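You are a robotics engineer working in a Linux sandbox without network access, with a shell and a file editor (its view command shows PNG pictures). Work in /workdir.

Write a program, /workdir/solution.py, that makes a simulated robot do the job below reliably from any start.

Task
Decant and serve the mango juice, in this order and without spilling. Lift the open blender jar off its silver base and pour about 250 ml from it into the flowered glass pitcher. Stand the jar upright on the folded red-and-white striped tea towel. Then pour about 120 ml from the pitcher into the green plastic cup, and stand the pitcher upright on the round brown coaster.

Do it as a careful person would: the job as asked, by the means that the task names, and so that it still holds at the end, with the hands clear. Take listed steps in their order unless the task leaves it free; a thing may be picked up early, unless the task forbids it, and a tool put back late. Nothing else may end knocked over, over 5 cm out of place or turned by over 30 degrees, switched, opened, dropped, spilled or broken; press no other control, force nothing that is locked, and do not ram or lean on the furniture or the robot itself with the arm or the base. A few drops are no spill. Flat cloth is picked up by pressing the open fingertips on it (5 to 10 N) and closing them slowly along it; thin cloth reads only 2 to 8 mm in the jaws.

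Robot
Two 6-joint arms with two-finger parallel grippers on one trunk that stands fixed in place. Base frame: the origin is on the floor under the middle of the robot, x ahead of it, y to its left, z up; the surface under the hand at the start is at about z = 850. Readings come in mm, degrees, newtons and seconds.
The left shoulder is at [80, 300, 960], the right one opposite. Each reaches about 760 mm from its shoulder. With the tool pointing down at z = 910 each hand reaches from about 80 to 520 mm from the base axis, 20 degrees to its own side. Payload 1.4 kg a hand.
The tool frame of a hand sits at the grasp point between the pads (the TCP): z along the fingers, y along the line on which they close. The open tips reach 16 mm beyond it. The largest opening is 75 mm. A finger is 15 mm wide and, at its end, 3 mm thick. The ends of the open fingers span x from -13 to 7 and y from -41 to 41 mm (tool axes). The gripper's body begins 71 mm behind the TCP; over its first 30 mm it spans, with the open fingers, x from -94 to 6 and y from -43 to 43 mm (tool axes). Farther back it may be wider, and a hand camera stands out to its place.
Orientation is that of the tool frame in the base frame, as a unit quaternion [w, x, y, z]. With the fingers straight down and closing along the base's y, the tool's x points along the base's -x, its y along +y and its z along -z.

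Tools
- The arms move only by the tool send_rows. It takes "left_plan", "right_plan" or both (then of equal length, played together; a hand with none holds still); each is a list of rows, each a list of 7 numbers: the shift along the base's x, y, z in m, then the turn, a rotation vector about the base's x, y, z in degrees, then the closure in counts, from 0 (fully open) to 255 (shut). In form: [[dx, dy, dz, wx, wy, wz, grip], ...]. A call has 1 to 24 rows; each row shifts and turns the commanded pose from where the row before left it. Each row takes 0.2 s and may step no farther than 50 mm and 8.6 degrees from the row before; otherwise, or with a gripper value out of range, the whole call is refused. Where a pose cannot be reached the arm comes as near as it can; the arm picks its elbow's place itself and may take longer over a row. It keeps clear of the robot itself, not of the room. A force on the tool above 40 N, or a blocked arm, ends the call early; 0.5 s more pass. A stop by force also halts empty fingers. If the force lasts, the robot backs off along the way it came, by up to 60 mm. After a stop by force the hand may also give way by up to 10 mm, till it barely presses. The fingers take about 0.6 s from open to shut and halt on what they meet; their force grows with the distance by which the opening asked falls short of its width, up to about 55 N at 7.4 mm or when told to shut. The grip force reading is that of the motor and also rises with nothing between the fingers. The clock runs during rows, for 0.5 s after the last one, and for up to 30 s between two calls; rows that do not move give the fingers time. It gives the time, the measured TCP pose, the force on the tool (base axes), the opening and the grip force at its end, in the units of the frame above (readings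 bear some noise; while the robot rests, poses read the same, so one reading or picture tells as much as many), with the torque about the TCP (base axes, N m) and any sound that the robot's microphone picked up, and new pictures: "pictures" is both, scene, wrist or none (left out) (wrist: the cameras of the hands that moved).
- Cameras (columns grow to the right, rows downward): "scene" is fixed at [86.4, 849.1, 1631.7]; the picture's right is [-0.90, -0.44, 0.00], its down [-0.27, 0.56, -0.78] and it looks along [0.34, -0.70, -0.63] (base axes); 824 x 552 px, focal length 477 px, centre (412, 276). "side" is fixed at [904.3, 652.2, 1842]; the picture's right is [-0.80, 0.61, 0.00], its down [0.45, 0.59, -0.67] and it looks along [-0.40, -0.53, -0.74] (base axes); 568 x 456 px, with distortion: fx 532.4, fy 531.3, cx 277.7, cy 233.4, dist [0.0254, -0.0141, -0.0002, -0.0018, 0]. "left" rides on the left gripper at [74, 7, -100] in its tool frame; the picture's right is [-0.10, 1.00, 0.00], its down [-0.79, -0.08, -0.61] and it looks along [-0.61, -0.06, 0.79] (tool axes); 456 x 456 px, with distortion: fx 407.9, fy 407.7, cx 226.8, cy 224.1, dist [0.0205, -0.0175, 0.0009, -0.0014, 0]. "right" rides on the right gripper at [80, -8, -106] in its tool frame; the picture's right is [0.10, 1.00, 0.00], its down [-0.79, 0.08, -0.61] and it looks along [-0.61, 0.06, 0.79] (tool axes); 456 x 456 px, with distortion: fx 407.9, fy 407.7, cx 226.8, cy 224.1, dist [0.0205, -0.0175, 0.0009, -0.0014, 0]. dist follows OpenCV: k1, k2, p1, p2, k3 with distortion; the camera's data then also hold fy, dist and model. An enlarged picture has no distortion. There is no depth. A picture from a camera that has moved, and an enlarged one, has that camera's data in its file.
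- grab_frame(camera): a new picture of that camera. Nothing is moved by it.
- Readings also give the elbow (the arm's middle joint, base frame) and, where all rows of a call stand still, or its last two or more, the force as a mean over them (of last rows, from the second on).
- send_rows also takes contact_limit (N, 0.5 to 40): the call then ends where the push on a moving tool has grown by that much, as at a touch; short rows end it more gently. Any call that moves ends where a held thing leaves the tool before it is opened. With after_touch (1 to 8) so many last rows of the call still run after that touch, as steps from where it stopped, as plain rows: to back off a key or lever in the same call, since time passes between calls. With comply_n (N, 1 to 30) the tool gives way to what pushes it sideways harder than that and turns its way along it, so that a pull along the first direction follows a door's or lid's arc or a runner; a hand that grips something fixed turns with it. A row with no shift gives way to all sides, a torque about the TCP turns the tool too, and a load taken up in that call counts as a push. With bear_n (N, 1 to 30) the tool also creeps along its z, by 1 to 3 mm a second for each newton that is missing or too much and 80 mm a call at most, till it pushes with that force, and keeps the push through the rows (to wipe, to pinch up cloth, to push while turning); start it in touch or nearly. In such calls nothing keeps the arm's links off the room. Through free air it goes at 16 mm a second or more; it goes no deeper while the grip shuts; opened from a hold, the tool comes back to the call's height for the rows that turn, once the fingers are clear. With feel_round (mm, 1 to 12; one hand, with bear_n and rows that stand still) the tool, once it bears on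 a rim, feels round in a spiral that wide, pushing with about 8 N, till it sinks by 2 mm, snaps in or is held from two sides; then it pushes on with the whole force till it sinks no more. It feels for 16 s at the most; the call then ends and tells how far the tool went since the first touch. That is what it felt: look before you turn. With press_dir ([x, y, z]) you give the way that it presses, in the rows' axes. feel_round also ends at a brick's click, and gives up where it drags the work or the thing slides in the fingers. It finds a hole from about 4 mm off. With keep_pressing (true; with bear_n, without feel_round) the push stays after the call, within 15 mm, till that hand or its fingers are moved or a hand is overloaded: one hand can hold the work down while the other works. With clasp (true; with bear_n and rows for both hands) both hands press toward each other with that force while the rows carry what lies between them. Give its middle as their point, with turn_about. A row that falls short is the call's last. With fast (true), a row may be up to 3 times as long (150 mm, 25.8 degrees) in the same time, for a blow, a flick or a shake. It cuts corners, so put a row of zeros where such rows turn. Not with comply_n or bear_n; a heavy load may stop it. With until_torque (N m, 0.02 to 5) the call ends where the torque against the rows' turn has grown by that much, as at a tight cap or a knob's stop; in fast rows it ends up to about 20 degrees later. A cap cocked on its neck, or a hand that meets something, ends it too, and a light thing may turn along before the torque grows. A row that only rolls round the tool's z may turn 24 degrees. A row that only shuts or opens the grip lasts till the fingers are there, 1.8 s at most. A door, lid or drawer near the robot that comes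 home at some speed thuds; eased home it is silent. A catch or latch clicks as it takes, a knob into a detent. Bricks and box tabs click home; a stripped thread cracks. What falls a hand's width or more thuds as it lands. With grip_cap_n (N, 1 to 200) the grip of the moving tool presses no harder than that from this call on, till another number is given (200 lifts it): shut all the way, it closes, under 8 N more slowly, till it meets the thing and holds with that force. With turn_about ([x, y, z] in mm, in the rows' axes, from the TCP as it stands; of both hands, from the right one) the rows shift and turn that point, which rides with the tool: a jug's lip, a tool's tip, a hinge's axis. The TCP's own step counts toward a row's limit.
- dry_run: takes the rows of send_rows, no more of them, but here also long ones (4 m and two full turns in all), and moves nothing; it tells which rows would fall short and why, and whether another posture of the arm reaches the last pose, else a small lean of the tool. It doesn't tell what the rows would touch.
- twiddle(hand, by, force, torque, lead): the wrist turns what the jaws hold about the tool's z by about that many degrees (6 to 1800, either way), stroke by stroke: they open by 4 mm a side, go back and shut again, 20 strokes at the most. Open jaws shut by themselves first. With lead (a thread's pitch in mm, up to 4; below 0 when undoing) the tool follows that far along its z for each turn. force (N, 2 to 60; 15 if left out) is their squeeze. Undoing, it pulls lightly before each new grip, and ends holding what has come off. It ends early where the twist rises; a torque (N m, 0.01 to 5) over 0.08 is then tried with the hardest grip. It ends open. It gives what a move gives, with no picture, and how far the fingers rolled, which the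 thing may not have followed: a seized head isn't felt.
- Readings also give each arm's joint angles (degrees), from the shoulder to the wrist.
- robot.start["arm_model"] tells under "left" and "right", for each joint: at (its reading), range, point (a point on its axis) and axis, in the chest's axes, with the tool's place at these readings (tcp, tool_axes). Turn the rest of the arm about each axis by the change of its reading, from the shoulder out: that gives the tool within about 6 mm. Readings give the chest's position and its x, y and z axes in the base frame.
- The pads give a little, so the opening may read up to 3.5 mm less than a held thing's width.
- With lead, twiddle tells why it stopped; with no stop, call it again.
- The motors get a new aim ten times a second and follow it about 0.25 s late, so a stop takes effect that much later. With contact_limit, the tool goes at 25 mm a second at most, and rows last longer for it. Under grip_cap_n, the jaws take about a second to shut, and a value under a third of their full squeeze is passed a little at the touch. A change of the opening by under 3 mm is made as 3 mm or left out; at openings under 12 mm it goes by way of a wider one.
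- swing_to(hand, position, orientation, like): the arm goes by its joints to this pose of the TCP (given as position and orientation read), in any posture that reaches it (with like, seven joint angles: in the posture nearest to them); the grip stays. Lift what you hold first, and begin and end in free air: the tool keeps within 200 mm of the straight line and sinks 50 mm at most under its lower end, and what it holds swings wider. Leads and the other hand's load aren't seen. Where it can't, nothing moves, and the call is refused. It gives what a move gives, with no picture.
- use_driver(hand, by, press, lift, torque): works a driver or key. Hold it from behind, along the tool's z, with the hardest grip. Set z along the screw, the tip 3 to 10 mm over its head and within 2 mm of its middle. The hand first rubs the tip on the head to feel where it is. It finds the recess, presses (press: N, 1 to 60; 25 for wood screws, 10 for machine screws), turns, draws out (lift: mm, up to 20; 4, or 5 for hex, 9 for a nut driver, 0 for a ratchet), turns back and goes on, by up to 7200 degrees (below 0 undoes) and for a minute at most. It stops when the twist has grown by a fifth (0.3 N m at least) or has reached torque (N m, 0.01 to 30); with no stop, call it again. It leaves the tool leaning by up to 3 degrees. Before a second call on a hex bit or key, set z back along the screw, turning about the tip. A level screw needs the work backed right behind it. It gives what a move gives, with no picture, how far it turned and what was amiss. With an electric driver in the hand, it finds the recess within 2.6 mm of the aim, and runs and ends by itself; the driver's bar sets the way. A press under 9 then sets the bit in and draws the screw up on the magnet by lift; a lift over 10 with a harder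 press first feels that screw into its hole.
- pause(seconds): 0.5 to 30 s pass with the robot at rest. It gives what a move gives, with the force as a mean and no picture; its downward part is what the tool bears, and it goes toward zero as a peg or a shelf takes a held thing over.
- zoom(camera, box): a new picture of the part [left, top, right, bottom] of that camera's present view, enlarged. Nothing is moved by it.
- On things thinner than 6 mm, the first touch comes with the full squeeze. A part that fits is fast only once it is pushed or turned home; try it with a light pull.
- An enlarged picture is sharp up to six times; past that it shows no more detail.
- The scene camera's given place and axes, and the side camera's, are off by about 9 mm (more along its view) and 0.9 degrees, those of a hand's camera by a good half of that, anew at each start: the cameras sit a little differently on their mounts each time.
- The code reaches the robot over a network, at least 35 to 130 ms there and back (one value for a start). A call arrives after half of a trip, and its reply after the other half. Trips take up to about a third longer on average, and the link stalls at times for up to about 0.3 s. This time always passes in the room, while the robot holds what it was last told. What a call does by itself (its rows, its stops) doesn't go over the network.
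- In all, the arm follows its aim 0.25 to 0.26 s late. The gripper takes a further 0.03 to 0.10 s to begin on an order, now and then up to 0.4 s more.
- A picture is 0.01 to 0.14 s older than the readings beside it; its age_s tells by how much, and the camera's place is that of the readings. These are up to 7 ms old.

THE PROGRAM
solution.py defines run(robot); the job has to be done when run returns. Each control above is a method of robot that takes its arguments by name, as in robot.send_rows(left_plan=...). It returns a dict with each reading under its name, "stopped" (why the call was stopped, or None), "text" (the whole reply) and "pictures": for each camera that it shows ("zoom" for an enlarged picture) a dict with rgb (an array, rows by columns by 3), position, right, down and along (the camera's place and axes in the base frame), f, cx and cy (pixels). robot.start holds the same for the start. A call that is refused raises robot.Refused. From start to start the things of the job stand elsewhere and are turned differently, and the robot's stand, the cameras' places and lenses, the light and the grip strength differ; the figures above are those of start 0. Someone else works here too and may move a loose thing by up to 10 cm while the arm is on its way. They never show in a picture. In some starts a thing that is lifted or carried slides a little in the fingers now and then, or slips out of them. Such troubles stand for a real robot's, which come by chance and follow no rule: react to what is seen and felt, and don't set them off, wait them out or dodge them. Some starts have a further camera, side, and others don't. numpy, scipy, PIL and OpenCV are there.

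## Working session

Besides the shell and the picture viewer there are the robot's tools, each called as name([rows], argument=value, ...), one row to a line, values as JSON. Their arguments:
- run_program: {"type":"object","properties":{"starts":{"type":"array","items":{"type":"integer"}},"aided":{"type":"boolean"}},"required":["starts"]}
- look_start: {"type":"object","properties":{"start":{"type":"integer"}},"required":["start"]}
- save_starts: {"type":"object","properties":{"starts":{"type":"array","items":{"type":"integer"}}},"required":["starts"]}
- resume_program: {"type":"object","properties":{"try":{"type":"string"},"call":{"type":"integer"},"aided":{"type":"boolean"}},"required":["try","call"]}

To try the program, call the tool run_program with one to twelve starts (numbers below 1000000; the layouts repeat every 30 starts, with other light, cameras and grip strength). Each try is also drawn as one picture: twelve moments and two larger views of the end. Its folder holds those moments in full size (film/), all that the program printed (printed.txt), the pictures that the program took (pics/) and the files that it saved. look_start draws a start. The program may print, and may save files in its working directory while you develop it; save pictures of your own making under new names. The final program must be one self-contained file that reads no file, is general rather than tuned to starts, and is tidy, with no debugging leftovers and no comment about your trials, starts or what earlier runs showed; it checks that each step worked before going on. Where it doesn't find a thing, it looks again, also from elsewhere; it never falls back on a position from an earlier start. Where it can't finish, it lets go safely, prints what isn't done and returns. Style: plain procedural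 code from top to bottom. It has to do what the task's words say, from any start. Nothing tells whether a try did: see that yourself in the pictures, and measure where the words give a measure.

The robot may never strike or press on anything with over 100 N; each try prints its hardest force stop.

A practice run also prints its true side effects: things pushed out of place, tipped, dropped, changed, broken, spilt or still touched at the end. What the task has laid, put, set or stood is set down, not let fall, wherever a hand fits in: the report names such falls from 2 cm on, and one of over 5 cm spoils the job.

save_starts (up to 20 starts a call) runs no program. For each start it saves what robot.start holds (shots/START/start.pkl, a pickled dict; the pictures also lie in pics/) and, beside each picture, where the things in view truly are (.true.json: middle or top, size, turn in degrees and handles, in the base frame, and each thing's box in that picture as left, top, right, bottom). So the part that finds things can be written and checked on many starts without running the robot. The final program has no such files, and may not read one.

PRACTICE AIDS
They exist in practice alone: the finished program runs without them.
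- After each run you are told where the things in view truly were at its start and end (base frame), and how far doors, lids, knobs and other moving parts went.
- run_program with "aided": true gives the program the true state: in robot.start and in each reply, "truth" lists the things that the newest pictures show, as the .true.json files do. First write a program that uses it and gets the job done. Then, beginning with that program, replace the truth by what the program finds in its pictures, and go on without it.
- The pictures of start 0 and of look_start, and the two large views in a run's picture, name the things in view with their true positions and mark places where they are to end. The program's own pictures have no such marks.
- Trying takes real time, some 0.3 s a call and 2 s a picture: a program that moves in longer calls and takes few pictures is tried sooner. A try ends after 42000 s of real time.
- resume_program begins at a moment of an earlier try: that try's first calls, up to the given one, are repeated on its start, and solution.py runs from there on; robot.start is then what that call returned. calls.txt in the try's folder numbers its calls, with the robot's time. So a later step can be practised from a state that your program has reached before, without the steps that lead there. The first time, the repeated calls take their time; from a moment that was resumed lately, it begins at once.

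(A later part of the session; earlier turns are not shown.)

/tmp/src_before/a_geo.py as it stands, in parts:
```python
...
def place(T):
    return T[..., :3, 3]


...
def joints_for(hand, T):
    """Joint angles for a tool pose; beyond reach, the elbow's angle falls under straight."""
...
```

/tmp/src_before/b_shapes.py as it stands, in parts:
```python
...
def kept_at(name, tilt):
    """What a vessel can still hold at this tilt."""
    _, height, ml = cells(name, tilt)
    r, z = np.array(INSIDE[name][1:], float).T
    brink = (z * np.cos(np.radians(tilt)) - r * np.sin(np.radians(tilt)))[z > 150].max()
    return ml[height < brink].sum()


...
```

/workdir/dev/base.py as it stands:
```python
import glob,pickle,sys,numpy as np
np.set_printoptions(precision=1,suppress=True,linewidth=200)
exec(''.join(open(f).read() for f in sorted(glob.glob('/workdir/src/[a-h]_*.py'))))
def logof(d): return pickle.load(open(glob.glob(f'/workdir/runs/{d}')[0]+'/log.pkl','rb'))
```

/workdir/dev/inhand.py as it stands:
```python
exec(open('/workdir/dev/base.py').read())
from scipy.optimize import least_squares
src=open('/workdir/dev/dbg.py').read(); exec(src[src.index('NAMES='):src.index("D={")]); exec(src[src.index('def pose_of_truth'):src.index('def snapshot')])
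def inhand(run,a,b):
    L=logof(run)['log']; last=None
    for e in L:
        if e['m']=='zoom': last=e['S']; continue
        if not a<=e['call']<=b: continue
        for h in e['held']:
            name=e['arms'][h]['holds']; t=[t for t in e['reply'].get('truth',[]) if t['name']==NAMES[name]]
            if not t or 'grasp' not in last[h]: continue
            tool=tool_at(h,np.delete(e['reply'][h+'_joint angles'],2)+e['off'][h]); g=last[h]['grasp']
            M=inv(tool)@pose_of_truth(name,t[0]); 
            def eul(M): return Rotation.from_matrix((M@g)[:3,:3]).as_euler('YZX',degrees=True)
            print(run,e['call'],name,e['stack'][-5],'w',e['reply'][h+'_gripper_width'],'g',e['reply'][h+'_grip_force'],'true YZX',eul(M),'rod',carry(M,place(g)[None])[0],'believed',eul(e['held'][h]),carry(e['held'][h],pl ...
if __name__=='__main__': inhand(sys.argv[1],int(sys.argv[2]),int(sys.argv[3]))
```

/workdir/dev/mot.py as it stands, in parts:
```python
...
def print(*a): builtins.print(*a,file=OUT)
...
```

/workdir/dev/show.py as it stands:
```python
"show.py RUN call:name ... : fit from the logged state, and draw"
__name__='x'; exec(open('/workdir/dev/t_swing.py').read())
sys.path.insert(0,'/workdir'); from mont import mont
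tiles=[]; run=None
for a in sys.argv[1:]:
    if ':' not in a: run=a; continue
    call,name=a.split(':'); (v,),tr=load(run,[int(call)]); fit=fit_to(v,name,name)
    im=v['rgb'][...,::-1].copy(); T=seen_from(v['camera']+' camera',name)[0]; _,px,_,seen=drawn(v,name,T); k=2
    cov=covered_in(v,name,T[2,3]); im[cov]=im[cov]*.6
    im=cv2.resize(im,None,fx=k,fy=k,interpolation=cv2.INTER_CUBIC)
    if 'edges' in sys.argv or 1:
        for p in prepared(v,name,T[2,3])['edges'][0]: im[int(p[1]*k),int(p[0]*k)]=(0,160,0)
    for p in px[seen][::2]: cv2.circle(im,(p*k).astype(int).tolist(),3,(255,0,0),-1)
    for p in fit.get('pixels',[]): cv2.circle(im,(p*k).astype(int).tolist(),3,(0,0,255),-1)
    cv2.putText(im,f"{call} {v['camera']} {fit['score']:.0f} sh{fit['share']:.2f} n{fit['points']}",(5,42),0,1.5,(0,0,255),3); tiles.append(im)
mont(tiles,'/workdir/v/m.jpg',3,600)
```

```bash
cd /workdir && export OMP_NUM_THREADS=1 && python dev/inhand.py 026_start50 313 353 | cut -c1-200; python dev/inhand.py 013_start0 285 300 | cut -c1-200;  python dev/inhand.py 013_start10 250 268 | cut -c1-200; python - <<'E'
exec(open('/workdir/dev/base.py').read())
for n,T in (('jar',np.arange(70,97,2)),('pitcher',np.arange(80,102,2))): print(n,[(int(t),round(kept_at(n,t))) for t in T])
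L=logof('026_start50')['log']
g=[e for e in L if e['call']==324][0]['S']['right']['grasp']; print(g.round(2))
print([e for e in L if e['call']==323][0]['kw'])
E
```

```text
026_start50 315 pitcher grip_and_lift w 12.2 g 60.2 true YZX [-0.   0.   1.5] rod [ 2.5 -7.1 -3.7] believed [-0.4 -0.   0.5] [-2.4 -5.2  1.7] tilt 0
026_start50 316 pitcher grip_and_lift w 12.2 g 59.5 true YZX [ 0.1 -0.1  1.4] rod [ 2.9 -7.  -3.7] believed [-0.4 -0.   0.5] [-2.4 -5.2  1.7] tilt 0
026_start50 317 pitcher grip_and_lift w 12.2 g 59.5 true YZX [ 0.2 -0.4  1.4] rod [ 4.8 -7.1 -4. ] believed [-0.4 -0.   0.5] [-2.4 -5.2  1.7] tilt 0
026_start50 318 pitcher grip_and_lift w 12.2 g 60.1 true YZX [ 0.4 -0.7  1.4] rod [ 5.8 -6.8 -4.9] believed [-0.4 -0.   0.5] [-2.4 -5.2  1.7] tilt 0
026_start50 319 pitcher grip_and_lift w 12.2 g 59.7 true YZX [-0.1 -0.3  1.6] rod [ 5.1 -7.2 -5. ] believed [-0.4 -0.   0.5] [-2.4 -5.2  1.7] tilt 1
026_start50 323 pitcher raise_clear w 13.4 g 60.0 true YZX [41.9 -0.9 84.5] rod [ 12.2 -22.1 -26. ] believed [ 0.1 -0.4  0.9] [ 5.4 -5.4  1.2] tilt 44
026_start50 327 pitcher move_to_look w 13.4 g 60.3 true YZX [41.9 -0.5 84.6] rod [ 12.5 -21.3 -26. ] believed [ 0.1 -0.4  0.9] [ 5.4 -5.4  1.2] tilt 44
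026_start50 332 pitcher travel w 13.4 g 60.0 true YZX [41.9 -0.6 84.6] rod [ 11.1 -21.4 -26.3] believed [ 0.1 -0.4  0.9] [ 5.4 -5.4  1.2] tilt 44
026_start50 333 pitcher move_to_look w 13.4 g 59.9 true YZX [42.4 -1.1 84.6] rod [ 11.4 -21.1 -26.6] believed [ 0.1 -0.4  0.9] [ 5.4 -5.4  1.2] tilt 44
026_start50 334 pitcher move_to_look w 13.4 g 60.2 true YZX [42.3 -0.7 84.6] rod [ 10.7 -21.2 -26.9] believed [ 0.1 -0.4  0.9] [ 5.4 -5.4  1.2] tilt 44
026_start50 339 pitcher travel w 13.4 g 59.7 true YZX [42.2 -1.1 84.7] rod [ 11.4 -21.1 -27. ] believed [ 0.1 -0.4  0.9] [ 5.4 -5.4  1.2] tilt 44
026_start50 340 pitcher travel w 13.4 g 60.7 true YZX [42.  -0.6 84.7] rod [ 10.3 -21.  -27.2] believed [ 0.1 -0.4  0.9] [ 5.4 -5.4  1.2] tilt 44
026_start50 341 pitcher travel w 13.4 g 59.8 true YZX [42.4 -0.5 84.9] rod [ 12.7 -19.7 -27.1] believed [ 0.1 -0.4  0.9] [ 5.4 -5.4  1.2] tilt 44
026_start50 342 pitcher put_aside w 13.4 g 59.7 true YZX [46.4 -1.5 87.3] rod [  6.5 -20.6 -28.7] believed [ 0.1 -0.4  0.9] [ 5.4 -5.4  1.2] tilt 43
026_start50 343 pitcher put_aside w 13.4 g 60.0 true YZX [45.8 -1.5 86.7] rod [  5.6 -19.2 -28.3] believed [ 0.1 -0.4  0.9] [ 5.4 -5.4  1.2] tilt 42
026_start50 344 pitcher put_aside w 13.4 g 60.2 true YZX [46.  -1.4 86.1] rod [  4.5 -19.8 -28. ] believed [ 0.1 -0.4  0.9] [ 5.4 -5.4  1.2] tilt 42
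026_start50 345 pitcher put_aside w 13.4 g 59.7 true YZX [47.5 -1.7 85.8] rod [  2.5 -18.5 -28.8] believed [ 0.1 -0.4  0.9] [ 5.4 -5.4  1.2] tilt 42
026_start50 349 pitcher let_go w 13.4 g 59.9 true YZX [52.1 -1.1 86.4] rod [ -0.1 -19.9 -29.9] believed [ 0.1 -0.4  0.9] [ 5.4 -5.4  1.2] tilt 43
026_start50 350 pitcher put_aside w 13.4 g 60.2 true YZX [51.7  0.  86.3] rod [ -0.4 -18.8 -29.5] believed [ 0.1 -0.4  0.9] [ 5.4 -5.4  1.2] tilt 43
026_start50 351 pitcher put_aside w 13.4 g 59.6 true YZX [51.3  1.2 85.9] rod [ -3.1 -19.  -29.2] believed [ 0.1 -0.4  0.9] [ 5.4 -5.4  1.2] tilt 43
026_start50 352 pitcher put_aside w 13.4 g 60.1 true YZX [51.2 -0.4 84.3] rod [ -4.3 -18.7 -28.2] believed [ 0.1 -0.4  0.9] [ 5.4 -5.4  1.2] tilt 43
026_start50 353 pitcher let_go w 13.4 g 59.9 true YZX [45.8  0.  82.8] rod [  7.3 -18.4 -28.7] believed [ 0.1 -0.4  0.9] [ 5.4 -5.4  1.2] tilt 44
013_start0 285 pitcher grip_and_lift w 15.4 g 55.0 true YZX [ 0.1 -0.4 -0.7] rod [ 3.3 -2.   2.7] believed [ 0.   0.1 -1.3] [-0.7 -3.4 -0.7] tilt 0
013_start0 286 pitcher grip_and_lift w 15.1 g 54.9 true YZX [-0.  -1.5 -0.8] rod [ 4.7 -1.7  2.6] believed [ 0.   0.1 -1.3] [-0.7 -3.4 -0.7] tilt 0
013_start0 287 pitcher grip_and_lift w 15.1 g 54.9 true YZX [ 0.1 -3.4 -1.6] rod [ 4.3 -1.7  3.6] believed [ 0.   0.1 -1.3] [-0.7 -3.4 -0.7] tilt 1
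013_start0 288 pitcher grip_and_lift w 15.1 g 54.7 true YZX [ 0.9 -4.  -1.7] rod [ 5.1 -0.6  3.4] believed [ 0.   0.1 -1.3] [-0.7 -3.4 -0.7] tilt 2
013_start0 289 pitcher grip_and_lift w 15.1 g 55.1 true YZX [ 1.  -3.9 -1.5] rod [ 5.3 -2.5  3.4] believed [ 0.   0.1 -1.3] [-0.7 -3.4 -0.7] tilt 3
013_start0 293 pitcher grip_and_lift w 13.7 g 55.4 true YZX [37.8 -1.  66.2] rod [14.3 -6.6 -1.5] believed [ 0.5 -3.8 -0.2] [ 0.5 -2.3  0.9] tilt 40
013_start0 297 pitcher approach w 13.7 g 54.8 true YZX [36.5 -2.9 66.4] rod [11.4 -6.1 -3.9] believed [ 0.5 -3.8 -0.2] [ 0.5 -2.3  0.9] tilt 35
013_start0 299 pitcher approach w 13.7 g 54.8 true YZX [40.5 -1.3 70.6] rod [11.9 -7.5 -4.1] believed [ 0.5 -3.8 -0.2] [ 0.5 -2.3  0.9] tilt 40
013_start0 300 pitcher move_to_look w 13.7 g 54.8 true YZX [40.3 -0.8 70.4] rod [13.2 -7.4 -3.9] believed [ 0.5 -3.8 -0.2] [ 0.5 -2.3  0.9] tilt 40
013_start10 255 pitcher grip_and_lift w 17.6 g 52.4 true YZX [ 0.8 -3.4 -0.9] rod [1.9 8.5 6.5] believed [-0.1 -3.1  0.4] [ 0.7  3.7 -1.3] tilt 1
013_start10 256 pitcher grip_and_lift w 17.6 g 52.6 true YZX [ 1.3 -3.8 -0.7] rod [3.9 9.6 6.4] believed [-0.1 -3.1  0.4] [ 0.7  3.7 -1.3] tilt 2
013_start10 257 pitcher grip_and_lift w 17.6 g 52.0 true YZX [ 2.1 -3.6 -0.2] rod [4.2 9.8 4.9] believed [-0.1 -3.1  0.4] [ 0.7  3.7 -1.3] tilt 3
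013_start10 258 pitcher grip_and_lift w 17.6 g 52.0 true YZX [ 4.7 -2.7  0.3] rod [ 6.1 10.4  4.6] believed [-0.1 -3.1  0.4] [ 0.7  3.7 -1.3] tilt 5
013_start10 259 pitcher grip_and_lift w 18.2 g 52.1 true YZX [ 15.9   1.9 -15.9] rod [14.5 12.7 14. ] believed [-0.1 -3.1  0.4] [ 0.7  3.7 -1.3] tilt 16
013_start10 265 pitcher grip_and_lift w 13.6 g 52.1 true YZX [ 33.8  -4.  -78.7] rod [10.9 13.   8.7] believed [-0.1 -3.1  0.4] [ 0.7  3.7 -1.3] tilt 40
jar [(70, 469), (72, 393), (74, 320), (76, 255), (78, 190), (80, 134), (82, 83), (84, 41), (86, 10), (88, 0), (90, 2), (92, 5), (94, 8), (96, 12)]
pitcher [(80, 404), (82, 343), (84, 284), (86, 228), (88, 178), (90, 129), (92, 103), (94, 71), (96, 45), (98, 25), (100, 15)]
[[ -0.1  -1.    0.   92.6]
 [  0.    0.    1.   18. ]
 [ -1.    0.1   0.  126. ]
 [  0.    0.    0.    1. ]]
{'right_plan': [[-0.0005812753184442272, -0.0005355661311930505, 0.0054476318468452975, 0.008271821083632034, -0.007883312210885726, 0.00029823634082648467, 255], [-0.0007078844320175222, -0.0006532169532214027, 0.0060301623935429234, 0.00733420782549254, -0.007948004893701913, -9.071646747491056e-16, 255], [-0.0009213102537338501, -0.0008501606331422238, 0.007097478912364295, 0.007434647288683182, -0.008056850097427725, 4.351859649530372e-15, 255], [-0.001014393684751667, -0.0009360555510903623, 0.008476172971907772, 0.009309274071482977, -0.010088363683898538, 7.808277878558428e-17, 255], [-0.001259594924668022, -0.001162320743005523, 0.009891114614497383, 0.0093748703382063, -0.01015944967728581, -1.1738922838566964e-15, 255], [-0.001423848314929387, -0.001313889409146654, 0.011106430379245013, 0.009374604453511725, -0.010159161540790485, -4.846325620538043e-15, 255], [-0.0016099991419988556, -0.0014856644484016641, 0.01188869923654056, 0.007755556164721612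, -0.008404615715455466, 1.1279810893325872e-15, 255], [-0.001584003192052819, -0.0014616760762158664, 0.012131033932608944, 0.006664114264752195, -0.007221831457279466, -1.6847028670800099e-15, 255], [-0.0017449863227788, -0.0016102270337118511, 0.011710004107668056, 0.002381446734221654, -0.002580749107200488, 2.7746692427690926e-15, 255], [-0.0006783872530880899, -0.0006259977399184038, 0.008444904907093587, -0.12959552732368454, 0.14044132779948185, 3.0887025761153426e-15, 255], [-0.0008294647816653651, -0.0007654080708338001, 0.007358023979969175, -0.11936326463167768, 0.1293527309278482, -2.576294110435272e-15, 255], [0.004485374032878667, 0.004138984030860243, -0.009568739107661485, -0.9508223351836482, 1.0303962953989427, 6.950391980394643e-16, 255], [-0.0006669204565778273, -0.0006154164846444985, 0.005284651497624963, -0.002948777242007284, 0.003195559289783626, 3.3396301823732507e-15, 255], [-0.0006437163561865873, -0.0005940043570792995, 0.0044264110904352946, -0.0037089824323275687, 0.004019385763823826, -6.451044645050328e-15, 255], [-0.0006413704107148988, -0.0005918395809035389, 0.003948121334248526, -0.004291526910676327, 0.004650683168395303, 4.806105589476918e-15, 255]]}
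```

```bash
cd /workdir && export OMP_NUM_THREADS=1 && python dev/show.py 026_start50 320:pitcher 321:pitcher 322:pitcher 324:pitcher 325:pitcher 326:pitcher 328:pitcher 335:pitcher 346:pitcher
```

```text
(no output)
```

View /workdir/v/m.jpg

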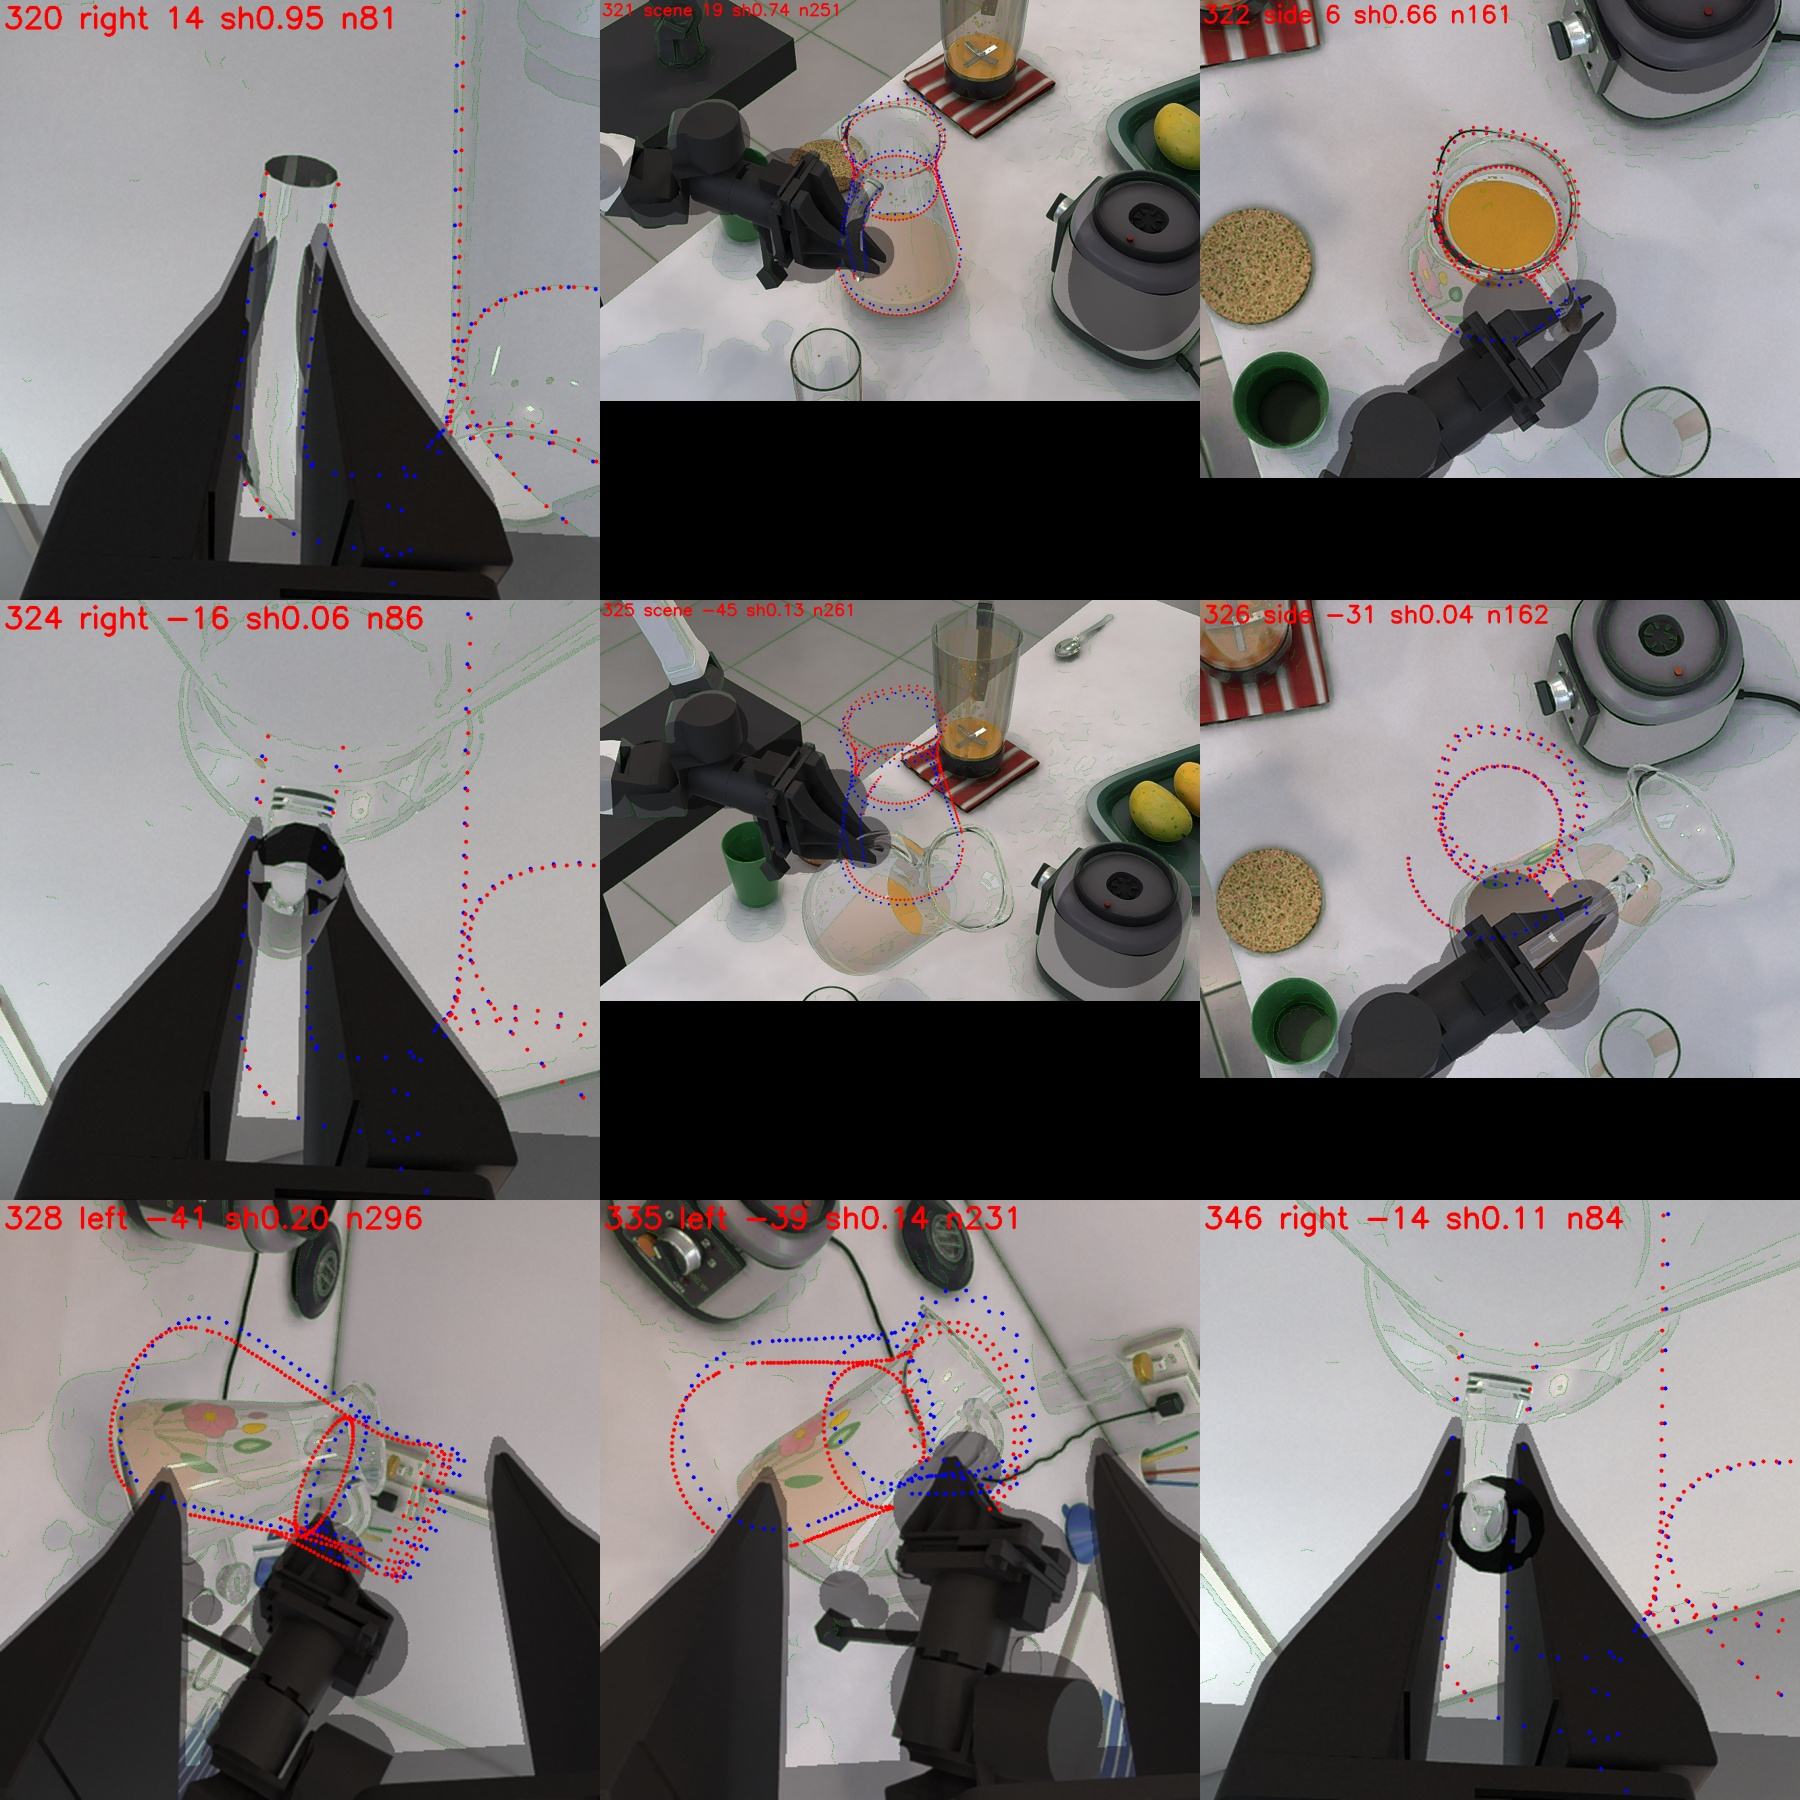

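```bash
cd /workdir && export OMP_NUM_THREADS=1 && sed -n '/pour jar/,/watch_pour/p' runs/026_start43/out.txt | cut -c1-260 | head -50; cat dev/resume.py; python - <<'E'
exec(open('/workdir/dev/base.py').read())
for run,a,b in (('026_start43',148,162),('025_start57',0,0)):
    L=logof(run)['log']
    if not a: k=[e['call'] for e in L if e['reply'].get('stopped')][0]; a,b=k-3,k+4
    for e in L[a:b]:
        if e['m']=='send_rows':
            h='left' if 'left_plan' in e['kw'] else 'right'; r=e['reply']; A=e['arms'][h]; q=np.delete(r[h+'_joint angles'],2); P=np.array(e['kw'][h+'_plan'])
            print(e['call'],e['t'],e['stack'][-5:-3],len(P),'pos',r[h+'_position'],'cmd',place(A['command']),'F',r[h+'_force'],'q',q,'qcmd',joints_for(h,A['command']),r['stopped'] and r['stopped'][:40])
            if r['stopped'] and len(P)>10: print((P[:,:6]*[1000,1000,1000,1,1,1]).round(1))
E
```

```text
[152 t206] > pour jar pitcher 250.0
[152 t206]  > approach left pitcher
[153 t212]   STOP time_s: 212.0
left_position: [603.0, 189.0, 1044.0]
left_orientation: [0.642, 0.056, 0.764, 0.038]
left_force: [1.7, -0.1, -9.4]
left_moment: [0.77, -0.57, 0.01]
left_gripper_width: 12.0
left_grip_force: 58.8
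left_joint angles: [16.5, 16.1, 0.0, 107.3, -23.0, 105.5, -4.8]
left_elbow: [149.0, 274.0, 
[155 t215]   STOP time_s: 214.8
left_position: [594.9, 194.4, 1011.6]
left_orientation: [0.607, 0.065, 0.79, 0.052]
left_force: [-2.7, 1.1, -3.1]
left_mean force: [0.97, -0.13, -13.16]
left_moment: [0.52, 0.01, -0.03]
left_gripper_width: 12.0
left_grip_force: 59.1
left_joint angles: [16.5, 17.1, 0.0, 109.1, -20.7, 10
[159 t219]   <! approach Stopped('the left arm was stopped in row 20 (left hand): the arm was blocked; the commanded pose is now the measured one')
[159 t219]  <! pour Stopped('the left arm was stopped in row 20 (left hand): the arm was blocked; the commanded pose is now the measured one')
[159 t219] > raise_clear left
[160 t222]  > check_hold left
[163 t222]     see jar held le9 sc33 si28  d10/2.3  tilt 12.5 w12.0 slid [-2, 3, -1]
[163 t222] > pour jar pitcher 250.0
[163 t222]  > approach left pitcher
[164 t224]  > watch_pour left pitcher 82.5
# resume.py RUN CALL EXPFILE : solution.py = src + dbg + restored state + experiment
import sys,glob,pickle,base64,zlib
run,call,exp=sys.argv[1],int(sys.argv[2]),sys.argv[3]
L=pickle.load(open(glob.glob(f'/workdir/runs/{run}')[0]+'/log.pkl','rb'))
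e=[e for e in L['log'] if e['call']==call][0]; assert e['m']=='zoom',e['m']
import numpy as np
def plain(x):
    if isinstance(x,np.ndarray): return ('__nd__',x.tolist())
    if isinstance(x,np.generic): return x.item()
    if isinstance(x,dict): return {k:plain(v) for k,v in x.items()}
    if isinstance(x,(list,tuple)): return type(x)(plain(v) for v in x)
    return x
blob=base64.b64encode(zlib.compress(pickle.dumps(plain((e['S'],L['lens']))))).decode()
src=''.join(open(f).read() for f in sorted(glob.glob('/workdir/src/[a-h]_*.py')))
state=f'''
import base64,zlib,pickle
np.set_printoptions(precision=1,suppress=True,linewidth=200)
def unplain(x):
    if isinstance(x,tuple) and len(x)==2 and isinstance(x[0],str) and x[0]=='__nd__': return np.array(x[1])
    if isinstance(x,dict): return {{k:unplain(v) for k,v in x.items()}}
    if isinstance(x,(list,tuple)): return type(x)(unplain(v) for v in x)
    return x
def run(robot):
    st,lens=unplain(pickle.loads(zlib.decompress(base64.b64decode("{blob}"))))
    S.clear(); S.update(st,lens=lens,robot=robot,random=np.random.default_rng(1)); D['calls']={call}
    experiment()
'''
open('/workdir/solution.py','w').write(src+state+open('/workdir/'+exp).read()+open('/workdir/dev/dbg.py').read())
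149 206.1 ['grip_and_lift', 'slide'] 9 pos [729.9, 190.8, 1156.3] cmd [ 702.9  198.2 1272.1] F [-10.1, 4.4, -12.7] q [ 20.7  57.5  32.5 -12.4 143.   -2.9] qcmd [ 20.6  53.3  28.3 -24.6 142.5   2.5] None
153 212.0 ['approach', 'go'] 20 pos [603.0, 189.0, 1044.0] cmd [ 579.   189.6 1278.3] F [1.7, -0.1, -9.4] q [ 16.5  16.1 107.3 -23.  105.5  -4.8] qcmd [ 16.2   7.3 102.7 -51.  105.    5.5] stopped in row 20 (left hand): the arm w
[[-10.7   2.8  15.1  -0.7  -1.5   0.1]
 [ -3.3   0.3   0.8  -0.1   0.1   0.1]
 [ -3.8   0.7   1.2   0.    0.1   0. ]
 [ -4.7   0.8   1.    0.    0.1   0. ]
 [ -5.9   1.    1.1   0.    0.1   0. ]
 [ -7.7   1.3   1.4   0.    0.1   0. ]
 [ -9.8   1.7   1.7  -0.1   0.1  -0. ]
 [-12.1   2.1   2.1  -0.1   0.2  -0. ]
 [-10.7  -4.3   6.7   0.7  -0.9  -2.9]
 [-12.8  -5.6   8.1   1.7  -0.7  -3.6]
 [-13.6  -6.5   8.5   1.9  -0.7  -3.9]
 [ -6.6   0.2   4.4   2.1  -0.8  -3.1]
 [  3.7   5.7  -2.4   2.4  -0.8  -2.4]
 [  3.6   4.9  -2.9   2.3  -0.6  -2.2]
 [ -5.4  -2.   -7.1   1.4  -0.2  -2. ]
 [ -5.6  -2.4  -7.2   1.3  -0.2  -1.9]
 [ -5.1  -2.4  -6.9   1.2  -0.1  -1.8]
 [ -4.7  -2.3  -6.6   1.1  -0.1  -1.6]
 [ -4.4  -2.3  -6.3   1.   -0.1  -1.5]
 [ -4.3  -2.3  -6.4   1.   -0.   -1.5]]
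154 213.1 ['go', 'follow'] 3 pos [606.5, 187.6, 1052.2] cmd [ 605.4  184.6 1182.1] F [2.6, -1.3, -10.2] q [ 16.5  16.2 108.  -26.8 105.6  -3.4] qcmd [ 16.3  11.  104.5 -39.6 105.1   1.1] None
155 214.8 ['go', 'follow'] 3 pos [594.9, 194.4, 1011.6] cmd [ 600.2  185.2 1213.3] F [-2.7, 1.1, -3.1] q [ 16.5  17.1 109.1 -20.7 106.2  -5.2] qcmd [ 16.3  10.  103.7 -43.1 105.2   2.4] stopped in row 3 (left hand): the arm wa
156 215.9 ['go', 'follow'] 3 pos [595.7, 193.2, 1014.0] cmd [ 605.4  184.6 1182.1] F [3.3, -1.4, -7.0] q [ 16.4  16.9 109.7 -22.2 105.9  -4.7] qcmd [ 16.3  11.  104.5 -39.6 105.1   1.1] None
157 217.1 ['go', 'follow'] 3 pos [593.2, 193.3, 1017.3] cmd [ 600.2  185.2 1213.3] F [6.0, -1.5, -10.0] q [ 16.4  16.1 111.  -23.8 105.8  -4. ] qcmd [ 16.3  10.  103.7 -43.1 105.2   2.4] None
158 218.2 ['go', 'follow'] 3 pos [593.9, 191.9, 1050.4] cmd [ 592.8  186.5 1244.2] F [7.0, -1.7, -9.2] q [ 16.4  13.6 111.7 -28.1 105.5  -3.1] qcmd [ 16.3   9.1 102.8 -46.6 105.2   3.8] None
159 219.4 ['go', 'follow'] 3 pos [590.8, 191.6, 1071.5] cmd [ 583.2  188.4 1274.6] F [5.4, -2.6, -8.6] q [ 16.2  11.5 112.8 -30.7 104.9  -1.8] qcmd [ 16.3   8.1 101.9 -50.2 105.3   5.1] None
160 221.7 ['raise_clear', 'slide'] 9 pos [588.7, 192.1, 1148.0] cmd [ 576.   191.1 1269.9] F [-1.5, 0.1, -14.7] q [ 16.2   7.5 100.3 -14.8 104.9  -1.8] qcmd [ 16.2   3.5  96.  -26.6 104.5   3.1] None
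101 146.0 ['approach', 'go'] 13 pos [579.3, 332.2, 1110.8] cmd [ 563.3  326.1 1328.1] F [2.2, 0.2, -9.5] q [  7.6  13.4  88.2   9.3 127.8   2.6] qcmd [  8.    4.5  83.4 -18.9 128.5  12.3] stopped in row 13 (left hand): the arm w
[[-10.3   0.3  10.8  -0.    0.    0.1]
 [ -6.5  -0.5   7.3  -0.3  -1.5   0.1]
 [ -6.8  -0.3   1.6  -0.1   0.   -0. ]
 [ -8.9  -0.4   1.6  -0.1   0.   -0. ]
 [-12.   -0.6   2.1  -0.2   0.1  -0. ]
 [-15.4  -0.7   2.7  -0.2   0.1  -0.1]
 [-18.1  -4.5   4.6   1.2   1.8  -1.4]
 [-19.6  -3.9  11.1   0.7   0.3  -1.2]
 [-17.8  -3.6  10.6   0.5   0.1  -1.2]
 [-12.9  -1.5   3.8   0.2   0.1  -0.5]
 [ -8.5   3.   -0.7  -0.9  -1.5   1.1]
 [ -5.9   1.1  -5.3  -0.4   0.    0.4]
 [ -5.4   1.   -4.9  -0.4   0.    0.4]]
102 147.2 ['go', 'follow'] 3 pos [588.1, 329.0, 1123.2] cmd [ 591.9  324.5 1240.7] F [5.6, 0.2, -9.3] q [  7.6  13.4  88.4   5.  127.6   4.3] qcmd [  7.8   9.6  82.8  -6.2 127.5   8.1] None
103 148.4 ['go', 'follow'] 3 pos [590.8, 328.2, 1141.7] cmd [ 587.9  324.3 1270.4] F [2.8, -0.4, -10.2] q [  7.6  12.5  88.3   2.1 127.6   5.4] qcmd [  7.8   8.6  81.9  -9.9 127.5   9.5] None
104 150.0 ['go', 'follow'] 3 pos [574.6, 332.3, 1086.1] cmd [ 581.6  324.4 1300.1] F [0.9, 0.4, -8.4] q [  7.5  14.1  90.1  10.7 127.3   2.4] qcmd [  7.8   7.6  81.  -13.5 127.5  10.8] stopped in row 3 (left hand): the arm wa
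105 151.2 ['go', 'follow'] 3 pos [584.7, 329.6, 1091.1] cmd [ 591.9  324.5 1240.7] F [7.9, -0.7, -8.4] q [  7.5  14.7  90.5   6.7 127.    3.8] qcmd [  7.8   9.6  82.8  -6.2 127.5   8.1] None
```

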